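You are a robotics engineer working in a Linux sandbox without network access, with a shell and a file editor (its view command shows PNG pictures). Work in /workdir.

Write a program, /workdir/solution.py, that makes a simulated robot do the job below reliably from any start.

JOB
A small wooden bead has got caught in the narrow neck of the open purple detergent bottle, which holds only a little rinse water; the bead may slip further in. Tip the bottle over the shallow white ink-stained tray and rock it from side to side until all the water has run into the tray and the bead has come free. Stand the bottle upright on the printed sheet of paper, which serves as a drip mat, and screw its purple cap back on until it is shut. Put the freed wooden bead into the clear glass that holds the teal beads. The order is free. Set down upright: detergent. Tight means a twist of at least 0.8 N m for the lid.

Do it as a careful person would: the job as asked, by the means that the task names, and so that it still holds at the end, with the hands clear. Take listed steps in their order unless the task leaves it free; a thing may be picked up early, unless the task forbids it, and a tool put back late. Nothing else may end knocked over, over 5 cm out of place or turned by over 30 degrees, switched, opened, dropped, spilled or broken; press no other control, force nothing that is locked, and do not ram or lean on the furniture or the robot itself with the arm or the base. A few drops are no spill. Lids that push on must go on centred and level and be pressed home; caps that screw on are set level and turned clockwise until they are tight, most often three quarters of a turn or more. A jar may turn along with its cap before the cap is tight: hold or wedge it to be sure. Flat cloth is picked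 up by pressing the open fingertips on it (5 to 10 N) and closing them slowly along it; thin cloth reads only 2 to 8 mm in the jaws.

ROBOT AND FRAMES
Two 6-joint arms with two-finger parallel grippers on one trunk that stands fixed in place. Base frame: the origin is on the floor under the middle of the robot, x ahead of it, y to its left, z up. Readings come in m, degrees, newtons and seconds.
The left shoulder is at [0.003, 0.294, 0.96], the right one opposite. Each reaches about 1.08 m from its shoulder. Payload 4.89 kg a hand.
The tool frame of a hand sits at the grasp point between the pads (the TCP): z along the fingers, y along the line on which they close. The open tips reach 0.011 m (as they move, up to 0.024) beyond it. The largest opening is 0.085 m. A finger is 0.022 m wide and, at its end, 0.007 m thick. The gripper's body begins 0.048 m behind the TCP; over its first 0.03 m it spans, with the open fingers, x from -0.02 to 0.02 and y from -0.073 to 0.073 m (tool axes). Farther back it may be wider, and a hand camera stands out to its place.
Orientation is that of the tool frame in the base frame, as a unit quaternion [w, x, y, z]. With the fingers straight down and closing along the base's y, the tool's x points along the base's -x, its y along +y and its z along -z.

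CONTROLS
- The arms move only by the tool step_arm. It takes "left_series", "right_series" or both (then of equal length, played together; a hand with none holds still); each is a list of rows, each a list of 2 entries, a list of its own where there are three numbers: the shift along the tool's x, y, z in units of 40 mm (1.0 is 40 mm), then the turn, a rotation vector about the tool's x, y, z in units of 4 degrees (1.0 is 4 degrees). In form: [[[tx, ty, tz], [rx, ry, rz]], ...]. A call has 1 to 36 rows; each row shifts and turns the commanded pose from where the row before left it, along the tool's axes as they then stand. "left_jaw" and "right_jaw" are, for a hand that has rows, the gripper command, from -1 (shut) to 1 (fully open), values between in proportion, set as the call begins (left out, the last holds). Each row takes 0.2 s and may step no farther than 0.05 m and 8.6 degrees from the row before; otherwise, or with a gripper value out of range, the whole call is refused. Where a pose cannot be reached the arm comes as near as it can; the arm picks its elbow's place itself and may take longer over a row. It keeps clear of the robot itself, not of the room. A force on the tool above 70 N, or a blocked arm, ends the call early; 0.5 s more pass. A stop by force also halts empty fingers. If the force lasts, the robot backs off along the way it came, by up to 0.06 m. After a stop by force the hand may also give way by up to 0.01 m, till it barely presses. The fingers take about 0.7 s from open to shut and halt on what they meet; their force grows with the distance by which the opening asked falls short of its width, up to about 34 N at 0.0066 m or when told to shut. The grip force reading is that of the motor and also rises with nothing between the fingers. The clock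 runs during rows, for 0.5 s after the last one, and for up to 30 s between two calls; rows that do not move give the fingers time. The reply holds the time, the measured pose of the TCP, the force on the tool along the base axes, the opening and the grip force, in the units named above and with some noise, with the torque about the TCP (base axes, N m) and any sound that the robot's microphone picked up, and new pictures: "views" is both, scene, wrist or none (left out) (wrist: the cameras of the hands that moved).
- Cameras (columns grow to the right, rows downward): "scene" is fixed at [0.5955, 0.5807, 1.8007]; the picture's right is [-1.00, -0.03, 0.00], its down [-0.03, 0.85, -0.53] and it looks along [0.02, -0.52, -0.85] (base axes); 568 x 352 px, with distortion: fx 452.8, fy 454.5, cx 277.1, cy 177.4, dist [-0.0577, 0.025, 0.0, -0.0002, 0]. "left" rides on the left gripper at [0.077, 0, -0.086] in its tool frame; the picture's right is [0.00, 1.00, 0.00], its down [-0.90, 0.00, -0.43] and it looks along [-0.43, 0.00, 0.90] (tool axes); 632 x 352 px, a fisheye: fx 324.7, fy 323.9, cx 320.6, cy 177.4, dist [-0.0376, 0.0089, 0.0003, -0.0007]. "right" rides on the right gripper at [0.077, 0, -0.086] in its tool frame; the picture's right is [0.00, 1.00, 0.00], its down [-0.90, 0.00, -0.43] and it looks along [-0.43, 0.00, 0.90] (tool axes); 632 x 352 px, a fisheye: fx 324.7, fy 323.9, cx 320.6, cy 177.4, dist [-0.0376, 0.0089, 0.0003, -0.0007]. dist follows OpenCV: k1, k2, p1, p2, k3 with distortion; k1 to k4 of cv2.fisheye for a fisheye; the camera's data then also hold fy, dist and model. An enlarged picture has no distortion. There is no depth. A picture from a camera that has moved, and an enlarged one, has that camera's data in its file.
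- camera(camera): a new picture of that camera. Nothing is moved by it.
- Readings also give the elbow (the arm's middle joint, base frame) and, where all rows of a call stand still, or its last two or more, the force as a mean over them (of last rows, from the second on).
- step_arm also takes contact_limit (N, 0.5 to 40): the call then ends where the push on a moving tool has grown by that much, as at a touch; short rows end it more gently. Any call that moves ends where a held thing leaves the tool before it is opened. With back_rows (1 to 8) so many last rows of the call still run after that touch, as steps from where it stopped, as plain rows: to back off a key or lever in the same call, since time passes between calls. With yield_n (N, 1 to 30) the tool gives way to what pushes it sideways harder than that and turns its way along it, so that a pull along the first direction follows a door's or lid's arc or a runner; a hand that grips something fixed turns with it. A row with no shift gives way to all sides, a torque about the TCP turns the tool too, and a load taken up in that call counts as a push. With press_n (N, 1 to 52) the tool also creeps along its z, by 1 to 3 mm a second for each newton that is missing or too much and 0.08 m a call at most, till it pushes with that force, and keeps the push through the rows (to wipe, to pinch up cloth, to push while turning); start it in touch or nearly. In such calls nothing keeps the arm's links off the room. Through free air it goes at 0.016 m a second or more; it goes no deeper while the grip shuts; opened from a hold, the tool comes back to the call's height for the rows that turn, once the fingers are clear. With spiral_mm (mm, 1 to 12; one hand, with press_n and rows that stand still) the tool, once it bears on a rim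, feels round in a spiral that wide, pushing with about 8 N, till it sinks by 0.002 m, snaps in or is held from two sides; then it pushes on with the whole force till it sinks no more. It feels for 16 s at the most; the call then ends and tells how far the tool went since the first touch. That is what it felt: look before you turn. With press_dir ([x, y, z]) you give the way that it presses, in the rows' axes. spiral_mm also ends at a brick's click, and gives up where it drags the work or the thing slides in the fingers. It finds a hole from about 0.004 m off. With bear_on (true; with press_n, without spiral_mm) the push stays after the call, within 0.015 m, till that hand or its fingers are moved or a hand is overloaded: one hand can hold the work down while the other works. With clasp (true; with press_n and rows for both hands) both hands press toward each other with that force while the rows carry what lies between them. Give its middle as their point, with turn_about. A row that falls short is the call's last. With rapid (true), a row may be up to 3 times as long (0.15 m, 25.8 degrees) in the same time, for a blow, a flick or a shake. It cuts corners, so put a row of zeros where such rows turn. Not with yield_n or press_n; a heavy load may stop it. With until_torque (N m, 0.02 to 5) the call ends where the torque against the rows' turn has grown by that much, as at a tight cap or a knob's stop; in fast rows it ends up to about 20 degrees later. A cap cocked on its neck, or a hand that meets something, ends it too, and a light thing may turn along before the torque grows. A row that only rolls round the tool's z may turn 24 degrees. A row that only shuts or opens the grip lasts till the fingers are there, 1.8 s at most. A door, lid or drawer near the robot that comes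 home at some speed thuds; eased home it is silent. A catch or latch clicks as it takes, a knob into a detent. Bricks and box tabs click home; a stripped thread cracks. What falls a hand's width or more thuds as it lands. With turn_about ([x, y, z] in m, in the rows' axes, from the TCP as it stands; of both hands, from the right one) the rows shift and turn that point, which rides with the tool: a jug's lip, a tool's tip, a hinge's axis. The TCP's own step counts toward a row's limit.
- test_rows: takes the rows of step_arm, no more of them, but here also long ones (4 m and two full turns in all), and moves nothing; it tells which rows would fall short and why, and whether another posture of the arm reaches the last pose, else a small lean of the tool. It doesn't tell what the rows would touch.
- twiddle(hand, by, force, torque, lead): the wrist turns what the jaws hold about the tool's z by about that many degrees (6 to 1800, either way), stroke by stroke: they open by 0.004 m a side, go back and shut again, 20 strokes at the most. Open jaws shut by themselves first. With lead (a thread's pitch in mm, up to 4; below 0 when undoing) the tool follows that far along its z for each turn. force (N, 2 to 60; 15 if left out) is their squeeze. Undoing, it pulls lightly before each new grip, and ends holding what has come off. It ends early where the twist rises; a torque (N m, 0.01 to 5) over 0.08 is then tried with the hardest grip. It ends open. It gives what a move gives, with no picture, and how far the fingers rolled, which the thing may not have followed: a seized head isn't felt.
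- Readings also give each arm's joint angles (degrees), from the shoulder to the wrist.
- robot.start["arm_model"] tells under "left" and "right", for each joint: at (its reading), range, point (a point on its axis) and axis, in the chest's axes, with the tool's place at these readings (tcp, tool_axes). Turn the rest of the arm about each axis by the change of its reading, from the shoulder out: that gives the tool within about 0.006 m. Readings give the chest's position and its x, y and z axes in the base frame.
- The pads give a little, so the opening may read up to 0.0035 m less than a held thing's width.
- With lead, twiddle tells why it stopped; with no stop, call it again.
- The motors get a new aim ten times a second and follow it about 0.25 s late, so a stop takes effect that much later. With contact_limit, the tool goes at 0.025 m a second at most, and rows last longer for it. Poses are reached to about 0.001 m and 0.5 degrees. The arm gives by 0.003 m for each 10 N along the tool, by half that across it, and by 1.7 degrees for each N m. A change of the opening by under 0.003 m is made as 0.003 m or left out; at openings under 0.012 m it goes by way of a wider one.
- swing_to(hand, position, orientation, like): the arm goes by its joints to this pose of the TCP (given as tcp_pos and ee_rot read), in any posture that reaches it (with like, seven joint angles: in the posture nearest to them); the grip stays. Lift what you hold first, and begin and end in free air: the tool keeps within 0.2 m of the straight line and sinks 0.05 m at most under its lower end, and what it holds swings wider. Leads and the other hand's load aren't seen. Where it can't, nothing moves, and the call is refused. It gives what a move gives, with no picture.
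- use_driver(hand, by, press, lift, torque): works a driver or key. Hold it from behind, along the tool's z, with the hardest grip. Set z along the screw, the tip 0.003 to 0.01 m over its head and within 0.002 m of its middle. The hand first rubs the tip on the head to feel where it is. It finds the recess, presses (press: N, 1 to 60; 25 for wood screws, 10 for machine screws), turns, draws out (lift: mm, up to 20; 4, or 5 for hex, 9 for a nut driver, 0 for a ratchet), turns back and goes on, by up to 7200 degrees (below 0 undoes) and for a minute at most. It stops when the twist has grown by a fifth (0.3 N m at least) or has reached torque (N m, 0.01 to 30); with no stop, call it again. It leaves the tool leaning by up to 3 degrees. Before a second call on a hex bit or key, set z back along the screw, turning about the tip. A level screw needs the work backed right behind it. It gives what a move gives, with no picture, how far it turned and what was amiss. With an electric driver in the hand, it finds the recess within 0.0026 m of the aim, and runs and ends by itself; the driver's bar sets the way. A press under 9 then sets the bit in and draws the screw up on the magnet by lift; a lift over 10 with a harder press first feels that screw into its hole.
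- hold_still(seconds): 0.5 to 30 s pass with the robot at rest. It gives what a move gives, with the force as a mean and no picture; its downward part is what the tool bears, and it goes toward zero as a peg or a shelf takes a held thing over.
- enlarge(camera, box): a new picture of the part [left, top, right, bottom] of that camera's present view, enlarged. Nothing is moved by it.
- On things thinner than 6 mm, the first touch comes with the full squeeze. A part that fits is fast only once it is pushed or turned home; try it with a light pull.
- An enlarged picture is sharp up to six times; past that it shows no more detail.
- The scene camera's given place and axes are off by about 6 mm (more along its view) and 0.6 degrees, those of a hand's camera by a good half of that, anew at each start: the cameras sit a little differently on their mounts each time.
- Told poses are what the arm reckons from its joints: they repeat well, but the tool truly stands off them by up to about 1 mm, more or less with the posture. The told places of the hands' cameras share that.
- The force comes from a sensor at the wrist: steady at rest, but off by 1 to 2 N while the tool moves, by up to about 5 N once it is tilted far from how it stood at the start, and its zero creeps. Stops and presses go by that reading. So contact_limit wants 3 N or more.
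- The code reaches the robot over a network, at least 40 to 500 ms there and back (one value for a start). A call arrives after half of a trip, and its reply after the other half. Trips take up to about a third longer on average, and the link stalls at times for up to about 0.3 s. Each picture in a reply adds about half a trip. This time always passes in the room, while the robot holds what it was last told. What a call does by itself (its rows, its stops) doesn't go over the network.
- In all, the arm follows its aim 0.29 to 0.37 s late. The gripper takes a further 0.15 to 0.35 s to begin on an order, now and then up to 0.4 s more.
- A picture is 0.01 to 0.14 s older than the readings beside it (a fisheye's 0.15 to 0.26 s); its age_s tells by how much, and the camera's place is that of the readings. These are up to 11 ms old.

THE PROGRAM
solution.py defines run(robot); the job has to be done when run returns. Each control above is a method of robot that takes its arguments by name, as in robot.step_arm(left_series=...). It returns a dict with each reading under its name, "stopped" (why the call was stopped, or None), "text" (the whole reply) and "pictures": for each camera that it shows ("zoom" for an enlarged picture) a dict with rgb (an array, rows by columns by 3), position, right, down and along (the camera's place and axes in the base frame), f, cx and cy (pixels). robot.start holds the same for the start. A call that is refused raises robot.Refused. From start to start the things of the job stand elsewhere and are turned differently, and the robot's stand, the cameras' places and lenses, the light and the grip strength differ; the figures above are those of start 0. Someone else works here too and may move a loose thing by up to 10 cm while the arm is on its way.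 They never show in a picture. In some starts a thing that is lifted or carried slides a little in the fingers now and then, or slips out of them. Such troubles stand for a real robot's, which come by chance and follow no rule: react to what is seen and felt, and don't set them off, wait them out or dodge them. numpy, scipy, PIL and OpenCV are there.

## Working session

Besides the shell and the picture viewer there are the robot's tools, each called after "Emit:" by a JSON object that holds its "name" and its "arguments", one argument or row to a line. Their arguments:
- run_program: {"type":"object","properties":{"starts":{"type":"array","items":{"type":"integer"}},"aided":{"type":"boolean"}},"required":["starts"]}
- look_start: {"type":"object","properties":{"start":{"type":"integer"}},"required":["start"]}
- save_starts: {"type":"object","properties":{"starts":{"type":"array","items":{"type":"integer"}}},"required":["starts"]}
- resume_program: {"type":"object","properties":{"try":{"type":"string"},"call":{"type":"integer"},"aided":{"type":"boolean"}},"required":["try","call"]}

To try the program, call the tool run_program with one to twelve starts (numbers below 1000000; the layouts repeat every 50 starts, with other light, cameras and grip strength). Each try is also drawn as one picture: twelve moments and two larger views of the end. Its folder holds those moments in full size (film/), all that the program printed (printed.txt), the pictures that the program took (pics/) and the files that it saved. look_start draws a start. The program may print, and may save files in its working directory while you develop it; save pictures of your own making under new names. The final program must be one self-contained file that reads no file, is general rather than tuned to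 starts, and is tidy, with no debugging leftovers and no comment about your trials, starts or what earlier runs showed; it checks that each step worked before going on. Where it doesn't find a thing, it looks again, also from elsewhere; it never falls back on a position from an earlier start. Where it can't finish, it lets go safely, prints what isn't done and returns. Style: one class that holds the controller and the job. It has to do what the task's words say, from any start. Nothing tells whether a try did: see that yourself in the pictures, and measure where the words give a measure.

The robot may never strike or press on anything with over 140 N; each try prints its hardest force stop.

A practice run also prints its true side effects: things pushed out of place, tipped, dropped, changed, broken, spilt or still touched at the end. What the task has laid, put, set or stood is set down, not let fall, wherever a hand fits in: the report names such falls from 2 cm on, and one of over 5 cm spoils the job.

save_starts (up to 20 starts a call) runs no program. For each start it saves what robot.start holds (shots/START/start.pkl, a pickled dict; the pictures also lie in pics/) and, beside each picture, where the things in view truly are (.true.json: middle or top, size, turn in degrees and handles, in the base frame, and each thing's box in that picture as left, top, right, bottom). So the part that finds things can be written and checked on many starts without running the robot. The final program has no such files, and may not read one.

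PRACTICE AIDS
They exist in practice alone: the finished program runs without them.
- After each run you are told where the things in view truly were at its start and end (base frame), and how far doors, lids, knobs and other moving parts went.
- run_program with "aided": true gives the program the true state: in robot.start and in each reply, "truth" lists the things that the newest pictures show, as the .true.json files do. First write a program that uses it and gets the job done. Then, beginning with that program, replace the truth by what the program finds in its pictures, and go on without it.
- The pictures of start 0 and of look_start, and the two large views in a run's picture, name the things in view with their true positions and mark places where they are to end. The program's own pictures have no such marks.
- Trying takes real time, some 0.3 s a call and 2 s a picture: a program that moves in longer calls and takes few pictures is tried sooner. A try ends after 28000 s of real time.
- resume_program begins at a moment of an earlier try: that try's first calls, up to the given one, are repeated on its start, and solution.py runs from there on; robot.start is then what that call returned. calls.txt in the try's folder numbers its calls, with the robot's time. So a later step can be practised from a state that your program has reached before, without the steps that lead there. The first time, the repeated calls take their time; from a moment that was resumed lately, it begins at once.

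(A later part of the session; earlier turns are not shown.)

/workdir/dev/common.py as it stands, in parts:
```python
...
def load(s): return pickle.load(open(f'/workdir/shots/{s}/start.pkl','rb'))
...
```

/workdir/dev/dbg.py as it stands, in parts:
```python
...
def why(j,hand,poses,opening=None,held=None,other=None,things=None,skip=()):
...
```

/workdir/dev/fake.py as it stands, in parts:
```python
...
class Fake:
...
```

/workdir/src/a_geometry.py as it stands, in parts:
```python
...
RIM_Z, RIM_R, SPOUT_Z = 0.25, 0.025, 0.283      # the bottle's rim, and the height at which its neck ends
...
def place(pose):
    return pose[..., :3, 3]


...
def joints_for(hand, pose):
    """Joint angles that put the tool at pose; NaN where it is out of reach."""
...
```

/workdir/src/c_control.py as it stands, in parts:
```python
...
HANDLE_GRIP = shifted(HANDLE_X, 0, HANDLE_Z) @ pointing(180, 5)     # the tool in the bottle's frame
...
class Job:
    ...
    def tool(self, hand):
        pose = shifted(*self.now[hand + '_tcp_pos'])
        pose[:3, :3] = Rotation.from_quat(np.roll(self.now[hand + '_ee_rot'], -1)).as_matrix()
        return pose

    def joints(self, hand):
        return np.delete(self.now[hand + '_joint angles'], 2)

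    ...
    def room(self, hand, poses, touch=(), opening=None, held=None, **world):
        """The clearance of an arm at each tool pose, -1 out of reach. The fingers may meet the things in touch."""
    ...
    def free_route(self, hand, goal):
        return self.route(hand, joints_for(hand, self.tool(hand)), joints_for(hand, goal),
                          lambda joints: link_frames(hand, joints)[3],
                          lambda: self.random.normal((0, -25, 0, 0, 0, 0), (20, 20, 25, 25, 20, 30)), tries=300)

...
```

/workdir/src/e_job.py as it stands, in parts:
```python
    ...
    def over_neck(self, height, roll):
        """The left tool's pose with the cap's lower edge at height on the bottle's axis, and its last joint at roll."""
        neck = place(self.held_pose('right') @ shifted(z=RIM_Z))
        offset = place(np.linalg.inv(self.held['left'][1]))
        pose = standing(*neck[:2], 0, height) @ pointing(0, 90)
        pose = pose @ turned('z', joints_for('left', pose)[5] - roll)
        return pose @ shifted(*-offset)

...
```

Emit:
{"name": "run_program", "arguments": {
  "starts": [1,2,4,6,8,9,10,11,12,13,14,15],
  "aided": true
}}

```text
start 1: the program ran to its end; ended at 306 s after 117 calls; force stops 0; side effects: none; picture: runs/019_start1/film.png
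truly, at the start (base frame, m): laundry detergent middle [0.832, 0.126, 0.881], turned 161.0 degrees; mixing tray middle [0.592, 0.238, 0.748], turned 89.0 degrees; paper sheet middle [1.047, -0.177, 0.74], its own corners [[0.87, -0.187, 0.74], [1.012, -0.35, 0.74], [1.223, -0.167, 0.74], [1.081, -0.004, 0.74]], 100% lying open; wooden bead middle [0.841, 0.123, 0.99], turned 71.0 degrees; bead jar middle [0.635, 0.431, 0.786], turned 171.0 degrees
truly, at the end (base frame, m): laundry detergent middle [1.046, -0.189, 0.882], turned -147.0 degrees; mixing tray middle [0.592, 0.238, 0.748], turned 89.0 degrees; paper sheet middle [1.047, -0.177, 0.74], its own corners [[0.87, -0.187, 0.74], [1.012, -0.35, 0.74], [1.223, -0.166, 0.74], [1.081, -0.004, 0.74]], 100% lying open; wooden bead middle [0.631, 0.428, 0.767], turned -20.0 degrees; bead jar middle [0.635, 0.431, 0.786], turned 171.0 degrees
bead [0.605, 0.199, 0.92] in tray [-0.039 -0.014  0.18 ]
  MOVED 33 86 bottle right [-0.009  0.001  0.065] [-0.008 -0.004  0.066] tilt 112
bead [0.582, 0.227, 0.753] in tray [-0.011  0.01   0.013]
  MOVED 41 120 bottle right [-0.008 -0.004  0.066] [-0.004 -0.009  0.064] tilt 83
  MOVED 42 126 bottle right [-0.004 -0.009  0.064] [-0.009 -0.009  0.064] tilt 1
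  MOVED 45 131 bottle right [-0.009 -0.009  0.064] [-0.013 -0.009  0.063] tilt 3
  MOVED 47 136 bottle right [-0.013 -0.009  0.063] [-0.017 -0.009  0.056] tilt 0
cap seat 0.24969954739428657 [0.5, -0.1, 1.1] [-2.1, -0.6, -2.1]
tight -100.2 1.07
  MOVED 83 232 cap left [0.001 0.    0.013] [-0.002  0.002  0.013] tilt 0
  MOVED 89 240 bottle right [-0.01   0.007  0.063] [-0.021  0.008  0.06 ] tilt 0
bead [0.582, 0.227, 0.753] in tray [-0.011  0.01   0.013]
bead wall 0.0323 short 0.0003 width 0.0197
  MOVED 109 290 bead left [0.006 0.    0.017] [0.01  0.001 0.012] tilt 89
  MOVED 114 299 bead left [0.01  0.001 0.012] [ 0.006 -0.002  0.048] tilt 96

start 2: the program ran to its end; ended at 323 s after 118 calls; force stops 0; side effects: none; picture: runs/019_start2/film.png
truly, at the start (base frame, m): laundry detergent middle [0.844, 0.009, 0.881], turned -42.0 degrees; mixing tray middle [0.744, 0.147, 0.748], turned 31.0 degrees; paper sheet middle [1.011, -0.212, 0.74], its own corners [[0.835, -0.222, 0.74], [0.977, -0.385, 0.74], [1.187, -0.202, 0.74], [1.046, -0.039, 0.74]], 100% lying open; wooden bead middle [0.836, 0.016, 0.99], turned -132.0 degrees; bead jar middle [0.546, 0.438, 0.786], turned -160.0 degrees
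truly, at the end (base frame, m): laundry detergent middle [1.013, -0.217, 0.882], turned -144.0 degrees; mixing tray middle [0.744, 0.147, 0.748], turned 31.0 degrees; paper sheet middle [1.01, -0.212, 0.74], its own corners [[0.834, -0.222, 0.74], [0.975, -0.385, 0.74], [1.186, -0.203, 0.74], [1.045, -0.039, 0.74]], 100% lying open; wooden bead middle [0.542, 0.445, 0.766], turned 65.0 degrees; bead jar middle [0.546, 0.438, 0.786], turned -160.0 degrees
bead [0.706, 0.162, 0.887] in tray [-0.025  0.032  0.147]
bead [0.753, 0.146, 0.753] in tray [ 0.007 -0.005  0.013]
  TEXT 76 ['stopped in row 10 (left hand): it sank and bears again, or is held from two sides; the commanded pose is now t']
cap seat 0.24940091886281512 [0.1, 0.5, 1.1] [-0.1, -1.4, -0.6]
tight -97.8 1.03
bead [0.753, 0.146, 0.753] in tray [ 0.007 -0.005  0.013]
bead wall 0.0366 short 0.0002 width 0.0187
  MOVED 115 316 bead left [0.005 0.001 0.018] [0.008 0.002 0.048] tilt 153

start 4: the program ran to its end; ended at 286 s after 116 calls; force stops 0; side effects: none; picture: runs/019_start4/film.png
truly, at the start (base frame, m): laundry detergent middle [0.902, 0.035, 0.881], turned 152.0 degrees; mixing tray middle [0.648, 0.086, 0.748], turned 61.0 degrees; paper sheet middle [1.047, -0.247, 0.74], its own corners [[0.87, -0.258, 0.74], [1.012, -0.421, 0.74], [1.223, -0.237, 0.74], [1.081, -0.074, 0.74]], 100% lying open; wooden bead middle [0.91, 0.03, 0.99], turned 62.0 degrees; bead jar middle [0.689, 0.337, 0.786], turned -57.0 degrees
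truly, at the end (base frame, m): laundry detergent middle [1.049, -0.252, 0.882], turned -144.0 degrees; mixing tray middle [0.648, 0.086, 0.748], turned 61.0 degrees; paper sheet middle [1.047, -0.247, 0.74], its own corners [[0.87, -0.258, 0.74], [1.012, -0.42, 0.74], [1.223, -0.237, 0.74], [1.081, -0.074, 0.74]], 100% lying open; wooden bead middle [0.69, 0.345, 0.767], turned 38.0 degrees; bead jar middle [0.689, 0.337, 0.786], turned -57.0 degrees; cassette tape middle [0.332, 0.573, 0.765], turned -33.0 degrees
bead [0.628, 0.119, 0.883] in tray [0.019 0.033 0.143]
bead [0.672, 0.067, 0.753] in tray [-0.005 -0.03   0.013]
  TEXT 74 ['stopped in row 10 (left hand): it sank and bears again, or is held from two sides; the commanded pose is now t']
cap seat 0.25030016193029814 [0.1, -0.9, 0.4] [-3.4, -0.7, -1.8]
tight -97.8 1.01
  MOVED 81 206 cap left [-0.    -0.001  0.012] [-0.001  0.002  0.013] tilt 0
bead [0.672, 0.067, 0.753] in tray [-0.005 -0.03   0.013]
bead wall 0.0119 short -0.0007 width 0.016
  MOVED 113 278 bead left [0.    0.001 0.016] [-0.002  0.008  0.046] tilt 112

start 6: the program ran to its end; ended at 307 s after 116 calls; force stops 0; side effects: none; picture: runs/019_start6/film.png
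truly, at the start (base frame, m): laundry detergent middle [0.805, 0.001, 0.881], turned 143.0 degrees; mixing tray middle [0.692, 0.151, 0.748], turned 129.0 degrees; paper sheet middle [1.011, -0.212, 0.74], its own corners [[0.835, -0.222, 0.74], [0.977, -0.385, 0.74], [1.187, -0.202, 0.74], [1.046, -0.039, 0.74]], 100% lying open; wooden bead middle [0.813, -0.005, 0.99], turned 53.0 degrees; bead jar middle [0.617, 0.402, 0.786], turned 8.0 degrees
truly, at the end (base frame, m): laundry detergent middle [1.015, -0.217, 0.882], turned -145.0 degrees; mixing tray middle [0.692, 0.151, 0.748], turned 129.0 degrees; paper sheet middle [1.01, -0.212, 0.74], its own corners [[0.834, -0.222, 0.74], [0.976, -0.385, 0.74], [1.187, -0.202, 0.74], [1.045, -0.039, 0.74]], 100% lying open; wooden bead middle [0.62, 0.393, 0.766], turned -171.0 degrees; bead jar middle [0.617, 0.402, 0.786], turned 8.0 degrees
bead [0.663, 0.181, 0.883] in tray [0.042 0.004 0.143]
bead [0.716, 0.158, 0.753] in tray [-0.01  -0.023  0.013]
cap seat 0.2502010651514509 [0.2, -0.5, 0.9] [1.5, 0.0, 2.1]
tight -97.9 1.0
  MOVED 81 225 cap left [ 0.    -0.001  0.012] [-0.002  0.001  0.012] tilt 0
bead [0.716, 0.158, 0.753] in tray [-0.01  -0.023  0.013]
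bead wall 0.019 short 0.0007 width 0.0159
  MOVED 113 299 bead left [ 0.005 -0.001  0.019] [-0.008  0.005  0.049] tilt 70

start 8: the program ran to its end; ended at 294 s after 107 calls; force stops 0; side effects: none; picture: runs/019_start8/film.png
truly, at the start (base frame, m): laundry detergent middle [0.912, -0.07, 0.881], turned -121.0 degrees; mixing tray middle [0.839, 0.285, 0.748], turned 66.0 degrees; paper sheet middle [1.082, -0.212, 0.74], its own corners [[0.906, -0.222, 0.74], [1.048, -0.385, 0.74], [1.258, -0.202, 0.74], [1.116, -0.039, 0.74]], 100% lying open; wooden bead middle [0.917, -0.062, 0.99], turned 149.0 degrees; bead jar middle [0.559, 0.243, 0.786], turned -116.0 degrees
truly, at the end (base frame, m): laundry detergent middle [1.084, -0.219, 0.882], turned -156.0 degrees; mixing tray middle [0.839, 0.285, 0.748], turned 66.0 degrees; paper sheet middle [1.082, -0.212, 0.74], its own corners [[0.906, -0.222, 0.74], [1.048, -0.385, 0.74], [1.258, -0.202, 0.74], [1.117, -0.039, 0.74]], 100% lying open; wooden bead middle [0.549, 0.246, 0.766], turned -94.0 degrees; bead jar middle [0.559, 0.243, 0.786], turned -116.0 degrees
bead [0.804, 0.306, 0.887] in tray [0.005 0.041 0.147]
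bead [0.85, 0.311, 0.753] in tray [0.028 0.001 0.013]
cap seat 0.24920323994602056 [1.4, 0.4, 7.4] [1.0, -0.8, -1.6]
tight -101.8 1.04
  MOVED 72 216 cap left [ 0.001 -0.     0.012] [-0.004  0.003  0.012] tilt 0
bead [0.85, 0.311, 0.753] in tray [0.028 0.001 0.013]
bead wall 0.0203 short 0.0003 width 0.0181
  MOVED 104 288 bead left [-0.    -0.001  0.018] [ 0.007 -0.007  0.049] tilt 30

start 9: the program ran to its end; ended at 336 s after 118 calls; force stops 0; side effects: none; picture: runs/019_start9/film.png
truly, at the start (base frame, m): laundry detergent middle [0.853, 0.083, 0.881], turned 172.0 degrees; mixing tray middle [0.669, 0.355, 0.748], turned -160.0 degrees; paper sheet middle [1.011, -0.212, 0.74], its own corners [[0.835, -0.222, 0.74], [0.977, -0.385, 0.74], [1.187, -0.202, 0.74], [1.046, -0.039, 0.74]], 100% lying open; wooden bead middle [0.863, 0.082, 0.99], turned 82.0 degrees; bead jar middle [0.442, 0.376, 0.786], turned 28.0 degrees
truly, at the end (base frame, m): laundry detergent middle [1.014, -0.221, 0.882], turned -147.0 degrees; mixing tray middle [0.669, 0.355, 0.748], turned -160.0 degrees; paper sheet middle [1.011, -0.212, 0.74], its own corners [[0.835, -0.222, 0.74], [0.976, -0.385, 0.74], [1.187, -0.202, 0.74], [1.046, -0.039, 0.74]], 100% lying open; wooden bead middle [0.447, 0.378, 0.767], turned 110.0 degrees; bead jar middle [0.443, 0.376, 0.786], turned 28.0 degrees
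bead [0.677, 0.314, 0.887] in tray [0.007 0.041 0.147]
bead [0.628, 0.349, 0.753] in tray [ 0.041 -0.008  0.013]
  TEXT 76 ['stopped in row 10 (left hand): it sank and bears again, or is held from two sides; the commanded pose is now t']
cap seat 0.24970325764511736 [0.4, -0.4, 0.7] [1.9, 2.1, -0.4]
tight -100.8 1.07
  MOVED 84 256 cap left [ 0.    -0.001  0.012] [-0.002  0.003  0.012] tilt 0
bead [0.628, 0.349, 0.753] in tray [ 0.041 -0.008  0.013]
bead wall 0.0184 short -0.0004 width 0.0158
  MOVED 115 329 bead left [0.005 0.001 0.018] [-0.004  0.002  0.047] tilt 112

start 10: the program ran to its end; ended at 336 s after 115 calls; force stops 0; side effects: none; picture: runs/019_start10/film.png
truly, at the start (base frame, m): laundry detergent middle [0.882, -0.096, 0.881], turned -108.0 degrees; mixing tray middle [0.728, 0.126, 0.748], turned 132.0 degrees; paper sheet middle [1.082, -0.212, 0.74], its own corners [[0.906, -0.222, 0.74], [1.047, -0.385, 0.74], [1.258, -0.202, 0.74], [1.116, -0.039, 0.74]], 100% lying open; wooden bead middle [0.885, -0.087, 0.99], turned 162.0 degrees; bead jar middle [0.561, 0.242, 0.786], turned -96.0 degrees
truly, at the end (base frame, m): laundry detergent middle [1.085, -0.222, 0.882], turned -157.0 degrees; mixing tray middle [0.728, 0.126, 0.748], turned 132.0 degrees; paper sheet middle [1.082, -0.212, 0.74], its own corners [[0.906, -0.222, 0.74], [1.047, -0.385, 0.74], [1.258, -0.202, 0.74], [1.117, -0.039, 0.74]], 100% lying open; wooden bead middle [0.545, 0.258, 0.766], turned -99.0 degrees; bead jar middle [0.561, 0.242, 0.786], turned -96.0 degrees
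bead [0.751, 0.092, 0.89] in tray [-0.041  0.006  0.15 ]
bead [0.703, 0.167, 0.753] in tray [ 0.047 -0.009  0.013]
cap seat 0.24930021457832752 [0.5, 0.3, 0.3] [-1.1, 2.2, -2.8]
tight -99.9 1.09
  TEXT 80 ["left hand out of reach, approached as far as the arm can: row 1 (row 1: the arm can't take that pose from this"]
bead [0.703, 0.167, 0.753] in tray [ 0.047 -0.009  0.013]
bead wall 0.0145 short 0.0004 width 0.018
  MOVED 112 329 bead left [0.005 0.    0.018] [ 0.022 -0.     0.048] tilt 91

start 11: the program crashed; ended at 405 s after 159 calls; force stops 0; side effects: none; picture: runs/019_start11/film.png
truly, at the start (base frame, m): laundry detergent middle [0.906, 0.036, 0.881], turned 121.0 degrees; mixing tray middle [0.523, 0.19, 0.748], turned 116.0 degrees; paper sheet middle [1.011, -0.212, 0.74], its own corners [[0.835, -0.222, 0.74], [0.977, -0.385, 0.74], [1.187, -0.202, 0.74], [1.046, -0.039, 0.74]], 100% lying open; wooden bead middle [0.911, 0.027, 0.99], turned 31.0 degrees; bead jar middle [0.491, 0.386, 0.786], turned 20.0 degrees
truly, at the end (base frame, m): laundry detergent middle [1.013, -0.219, 0.882], turned -146.0 degrees; mixing tray middle [0.526, 0.187, 0.748], turned 114.0 degrees; paper sheet middle [1.011, -0.212, 0.74], its own corners [[0.835, -0.222, 0.74], [0.976, -0.385, 0.74], [1.187, -0.202, 0.74], [1.045, -0.039, 0.74]], 100% lying open; wooden bead middle [0.538, 0.246, 0.753], turned 140.0 degrees; bead jar middle [0.491, 0.386, 0.786], turned 20.0 degrees; cassette tape middle [0.297, 0.608, 0.765], turned -33.0 degrees
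bead [0.531, 0.15, 0.875] in tray [-0.039  0.01   0.135]
bead [0.533, 0.249, 0.753] in tray [ 0.049 -0.035  0.013]
cap seat 0.24919786640848351 [-0.2, 0.2, 0.9] [1.4, -1.6, -0.5]
  MOVED 78 245 bottle right [-0.011 -0.     0.065] [-0.01  -0.003  0.062] tilt 0
tight -98.7 1.0
bead [0.533, 0.249, 0.753] in tray [ 0.049 -0.035  0.013]
bead wall -0.0036 short 0.0118 width 0.0
bead [0.535, 0.246, 0.753] in tray [ 0.046 -0.037  0.013]
bead wall -0.0015 short 0.0118 width 0.0
bead [0.532, 0.25, 0.753] in tray [ 0.052 -0.035  0.013]
bead wall -0.0057 short 0.0119 width 0.0
bead [0.533, 0.25, 0.753] in tray [ 0.052 -0.035  0.013]
  MOVED 137 364 tray None [0.523 0.19  0.748] [0.525 0.187 0.748] tilt 0
bead wall -0.0057 short 0.012 width 0.0
bead [0.536, 0.249, 0.753] in tray [ 0.052 -0.036  0.013]
bead wall -0.0058 short 0.012 width 0.0
bead [0.537, 0.247, 0.753] in tray [ 0.049 -0.036  0.013]
bead wall -0.0042 short 0.0119 width 0.0
Traceback (most recent call last):
  File "solution.py", line 868, in run
    Job(robot).run()
    ~~~~~~~~~~~~~~^^
  File "solution.py", line 863, in run
    self.move_bead()
    ~~~~~~~~~~~~~~^^
  File "solution.py", line 818, in move_bead
    self.take_bead()
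    ~~~~~~~~~~~~~~^^
  File "solution.py", line 815, in take_bead
    raise RuntimeError('could not pick up the bead')
RuntimeError: could not pick up the bead

start 12: the program ran to its end; ended at 305 s after 119 calls; force stops 0; side effects: none; picture: runs/019_start12/film.png
truly, at the start (base frame, m): laundry detergent middle [0.859, 0.04, 0.881], turned 74.0 degrees; mixing tray middle [0.643, 0.416, 0.748], turned 137.0 degrees; paper sheet middle [1.011, -0.212, 0.74], its own corners [[0.835, -0.222, 0.74], [0.977, -0.385, 0.74], [1.187, -0.202, 0.74], [1.046, -0.039, 0.74]], 100% lying open; wooden bead middle [0.856, 0.031, 0.99], turned -16.0 degrees; bead jar middle [0.485, 0.376, 0.786], turned -127.0 degrees
truly, at the end (base frame, m): laundry detergent middle [1.008, -0.224, 0.882], turned -145.0 degrees; mixing tray middle [0.643, 0.416, 0.748], turned 137.0 degrees; paper sheet middle [1.013, -0.211, 0.74], its own corners [[0.837, -0.223, 0.74], [0.98, -0.384, 0.74], [1.189, -0.2, 0.74], [1.046, -0.038, 0.74]], 100% lying open; wooden bead middle [0.49, 0.379, 0.767], turned 147.0 degrees; bead jar middle [0.485, 0.376, 0.786], turned -127.0 degrees
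  MOVED 30 83 bottle right [-0.009 -0.     0.065] [-0.014 -0.     0.063] tilt 3
bead [0.598, 0.43, 0.923] in tray [0.042 0.02  0.183]
bead [0.669, 0.432, 0.753] in tray [-0.008 -0.029  0.013]
  MOVED 44 138 bottle right [-0.014 -0.     0.063] [-0.016  0.003  0.063] tilt 5
  MOVED 49 150 bottle right [-0.016  0.003  0.063] [-0.021  0.005  0.055] tilt 0
cap seat 0.24940046324898069 [0.6, 0.0, -0.1] [2.1, -1.3, -4.3]
tight -103.4 1.03
  TEXT 85 ["left hand out of reach, approached as far as the arm can: row 1 (row 1: the arm can't take that pose from this"]
  MOVED 93 253 bottle right [-0.011  0.009  0.06 ] [-0.015  0.006  0.061] tilt 3
  MOVED 95 258 bottle right [-0.015  0.006  0.061] [-0.017  0.008  0.056] tilt 0
bead [0.669, 0.432, 0.753] in tray [-0.008 -0.029  0.013]
bead wall 0.0119 short 0.0003 width 0.0189
  MOVED 116 299 bead left [-0.005  0.     0.018] [-0.005 -0.002  0.047] tilt 90

start 13: the program ran to its end; ended at 324 s after 117 calls; force stops 0; side effects: none; picture: runs/019_start13/film.png
truly, at the start (base frame, m): laundry detergent middle [0.984, 0.079, 0.881], turned 33.0 degrees; mixing tray middle [0.824, 0.166, 0.748], turned -143.0 degrees; paper sheet middle [1.082, -0.212, 0.74], its own corners [[0.906, -0.222, 0.74], [1.047, -0.385, 0.74], [1.258, -0.202, 0.74], [1.116, -0.039, 0.74]], 100% lying open; wooden bead middle [0.976, 0.074, 0.99], turned -57.0 degrees; bead jar middle [0.741, 0.349, 0.786], turned -53.0 degrees
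truly, at the end (base frame, m): laundry detergent middle [1.084, -0.216, 0.882], turned -153.0 degrees; mixing tray middle [0.824, 0.166, 0.748], turned -143.0 degrees; paper sheet middle [1.082, -0.212, 0.74], its own corners [[0.906, -0.222, 0.74], [1.048, -0.385, 0.74], [1.258, -0.202, 0.74], [1.117, -0.039, 0.74]], 100% lying open; wooden bead middle [0.742, 0.356, 0.767], turned 153.0 degrees; bead jar middle [0.741, 0.349, 0.786], turned -53.0 degrees
  MOVED 30 91 bottle right [-0.011 -0.001  0.066] [-0.009  0.001  0.064] tilt 71
bead [0.824, 0.127, 0.897] in tray [0.023 0.031 0.157]
bead [0.833, 0.166, 0.753] in tray [-0.007  0.005  0.013]
  MOVED 39 119 bottle right [-0.009  0.001  0.064] [-0.011  0.004  0.065] tilt 164
  MOVED 42 134 bottle right [-0.011  0.004  0.065] [-0.008  0.002  0.064] tilt 83
  MOVED 43 140 bottle right [-0.008  0.002  0.064] [-0.011 -0.001  0.064] tilt 0
cap seat 0.24930045108299892 [0.0, -0.5, 0.5] [-3.3, -2.8, -1.2]
tight -97.4 1.07
bead [0.833, 0.166, 0.753] in tray [-0.007  0.005  0.013]
bead wall 0.0359 short 0.0006 width 0.0196
  MOVED 114 314 bead left [0.005 0.    0.018] [ 0.005 -0.004  0.048] tilt 70

start 14: the program crashed; ended at 200 s after 72 calls; force stops 0; side effects: detergent/cap on the floor; detergent is still touched; picture: runs/019_start14/film.png
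truly, at the start (base frame, m): laundry detergent middle [0.834, 0.071, 0.881], turned 153.0 degrees; mixing tray middle [0.447, 0.257, 0.748], turned 24.0 degrees; paper sheet middle [1.011, -0.212, 0.74], its own corners [[0.835, -0.222, 0.74], [0.977, -0.385, 0.74], [1.187, -0.202, 0.74], [1.046, -0.039, 0.74]], 100% lying open; wooden bead middle [0.843, 0.066, 0.99], turned 63.0 degrees; bead jar middle [0.591, 0.335, 0.786], turned 126.0 degrees
truly, at the end (base frame, m): laundry detergent middle [0.778, 0.125, 0.881], turned -150.0 degrees; mixing tray middle [0.447, 0.257, 0.748], turned 24.0 degrees; paper sheet middle [1.011, -0.212, 0.74], its own corners [[0.835, -0.222, 0.74], [0.977, -0.385, 0.74], [1.187, -0.202, 0.74], [1.046, -0.039, 0.74]], 100% lying open; wooden bead middle [0.465, 0.273, 0.753], turned -128.0 degrees; bead jar middle [0.591, 0.335, 0.786], turned 126.0 degrees
bead [0.421, 0.289, 0.845] in tray [-0.011  0.04   0.105]
bead [0.465, 0.273, 0.753] in tray [0.023 0.007 0.013]
  MOVED 47 146 bottle right [-0.011  0.     0.066] [-0.015  0.002  0.062] tilt 0
FAILED the left arm has no clear way
  TEXT 69 ['heard: thud, thud']
{'name': 'lid', 'centre': [0.733, 0.192, 1.125], 'size': [0.058, 0.058, 0.04], 'yaw': -43.0, 'tilt': 22, 'foot_top_z': [1.096, 1.155]}
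Traceback (most recent call last):
  File "solution.py", line 868, in run
    Job(robot).run()
    ~~~~~~~~~~~~~~^^
  File "solution.py", line 862, in run
    self.stand_on_paper()
    ~~~~~~~~~~~~~~~~~~~^^
  File "solution.py", line 757, in stand_on_paper
    self.view_from('left', place(self.at['paper']), 0.55, 'paper', 50)
    ~~~~~~~~~~~~~~^^^^^^^^^^^^^^^^^^^^^^^^^^^^^^^^^^^^^^^^^^^^^^^^^^^^
  File "solution.py", line 430, in view_from
    self.go_to_any(hand, poses[clear], cost[clear])
    ~~~~~~~~~~~~~~^^^^^^^^^^^^^^^^^^^^^^^^^^^^^^^^^
  File "solution.py", line 393, in go_to_any
    raise RuntimeError(f'the {hand} arm has no clear way')
RuntimeError: the left arm has no clear way

start 15: the program ran to its end; ended at 340 s after 120 calls; force stops 0; side effects: none; picture: runs/019_start15/film.png
truly, at the start (base frame, m): laundry detergent middle [0.829, -0.116, 0.881], turned 49.0 degrees; mixing tray middle [0.673, 0.222, 0.748], turned 174.0 degrees; paper sheet middle [1.011, -0.212, 0.74], its own corners [[0.835, -0.222, 0.74], [0.977, -0.385, 0.74], [1.187, -0.202, 0.74], [1.046, -0.039, 0.74]], 100% lying open; wooden bead middle [0.822, -0.124, 0.99], turned -41.0 degrees; bead jar middle [0.441, 0.189, 0.786], turned 49.0 degrees
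truly, at the end (base frame, m): laundry detergent middle [1.014, -0.219, 0.882], turned -146.0 degrees; mixing tray middle [0.673, 0.222, 0.748], turned 174.0 degrees; paper sheet middle [1.01, -0.212, 0.74], its own corners [[0.834, -0.222, 0.74], [0.976, -0.385, 0.74], [1.186, -0.202, 0.74], [1.045, -0.039, 0.74]], 100% lying open; wooden bead middle [0.423, 0.186, 0.767], turned -34.0 degrees; bead jar middle [0.441, 0.189, 0.786], turned 49.0 degrees
bead [0.694, 0.187, 0.9] in tray [-0.025  0.033  0.16 ]
bead [0.623, 0.235, 0.752] in tray [ 0.051 -0.008  0.012]
  TEXT 77 ['stopped in row 10 (left hand): it sank and bears again, or is held from two sides; the commanded pose is now t']
cap seat 0.24960002624108402 [0.0, -0.1, 1.2] [-1.3, 3.8, -4.7]
tight -100.3 1.09
  TEXT 85 ["left hand out of reach, approached as far as the arm can: row 1 (row 1: the arm can't take that pose from this"]
bead [0.623, 0.235, 0.752] in tray [ 0.051 -0.008  0.012]
bead wall 0.0098 short 0.001 width 0.018
  MOVED 117 333 bead left [ 0.005 -0.     0.018] [ 0.019 -0.006  0.047] tilt 20
```

```bash
cd /workdir
ls runs/019_start14 src; cd dev; cat > t2.py <<'E'
from dbg import *
import pickle
L=pickle.load(open('/workdir/runs/019_start14/log.pkl','rb'))
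for e in L: print(e['name'],e['cameras'],e['count'],[k for k,h in e['held'].items() if h],np.delete(e['now']['left_joint angles'],2))
e=[e for e in L if e['name']=='bottle' and e['held']['left']][-1]
f=Fake(14); j=Job(f); j.now=dict(e['now']); j.at=dict(e['at']); j.held=dict(e['held'])
G_=j.at['bottle']@HANDLE_GRIP; j.held['right']=('bottle',HANDLE_GRIP); del j.at['bottle']
j.now['right_tcp_pos']=place(G_).tolist(); j.now['right_ee_rot']=np.roll(Rotation.from_matrix(G_[:3,:3]).as_quat(),1); j.now['right_joint angles']=np.insert(joints_for('right',G_),2,0)
goal=j.over_neck(SPOUT_Z+.025,165); print(joints_for('left',goal),j.room('left',np.array([j.tool('left'),goal])))
print(why(j,'left',goal[None],other=j.joints('right')[None]),why(j,'left',j.tool('left')[None],other=j.joints('right')[None]))
print(j.free_route('left',goal) is None)
E
python3 t2.py
```

```text
runs/019_start14:
calls.txt
film
film.png
log.pkl
pics
printed.txt
solution.py

src:
a_geometry.py
aided.sh
c_control.py
d_aided.py
e_job.py
cap () 4 [] [ 37.4  -3.3  93.4  96.5 129.7 -99.9]
bottle ('left', 'right') 9 [] [   2.1   51.2   30.7   75.    55.5 -102.4]
bottle ('right', 'left') 22 [] [   7.8   27.4   63.4  108.7   78.  -168.2]
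tray ('left', 'right') 31 ['right'] [  13.2  -51.6  131.6  109.9   96.6 -168.4]
tray ('left', 'right') 36 ['right'] [  13.2  -51.6  131.6  109.9   96.6 -168.4]
bottle ('left', 'right') 44 ['right'] [  13.2  -51.6  131.6  109.9   96.6 -168.4]
cap ('left',) 52 [] [  28.2   26.1   98.5  145.5   95.6 -120.9]
cap ('left', 'right') 55 [] [  25.    44.3   69.9  113.9   89.8 -155.1]
bottle ('right', 'left') 65 ['left'] [   2.8   17.4   77.3  111.3   76.2 -173. ]
cap ('left', 'right') 72 ['right'] [   2.8   17.2   70.2  104.    76.2 -173. ]
[ 12.37884512  40.19418389  44.29311906  84.48730295  90.
 164.98346441] [-1.          0.02487983]
[(0.08, 'robot', 0, 0), (0.096, 'self')] joints [   3.   17.   77.  111.   76. -173.]
True
```

```bash
cd /workdir && wc -l src/* dev/*
```

```text
  229 src/a_geometry.py
    1 src/aided.sh
  202 src/c_control.py
   78 src/d_aided.py
  359 src/e_job.py
   57 dev/common.py
   28 dev/dbg.py
   18 dev/e1.py
   17 dev/e10.py
   11 dev/e11.py
   30 dev/e2.py
   21 dev/e3.py
   13 dev/e4.py
   16 dev/e5.py
   15 dev/e6.py
   16 dev/e7.py
   14 dev/e8.py
   21 dev/e9.py
   67 dev/fake.py
   19 dev/furn.py
  106 dev/lib.py
   15 dev/prof.py
   17 dev/t1.py
   11 dev/t2.py
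   10 dev/t3.py
   11 dev/tri.py
   18 dev/x1.py
 1420 total
```

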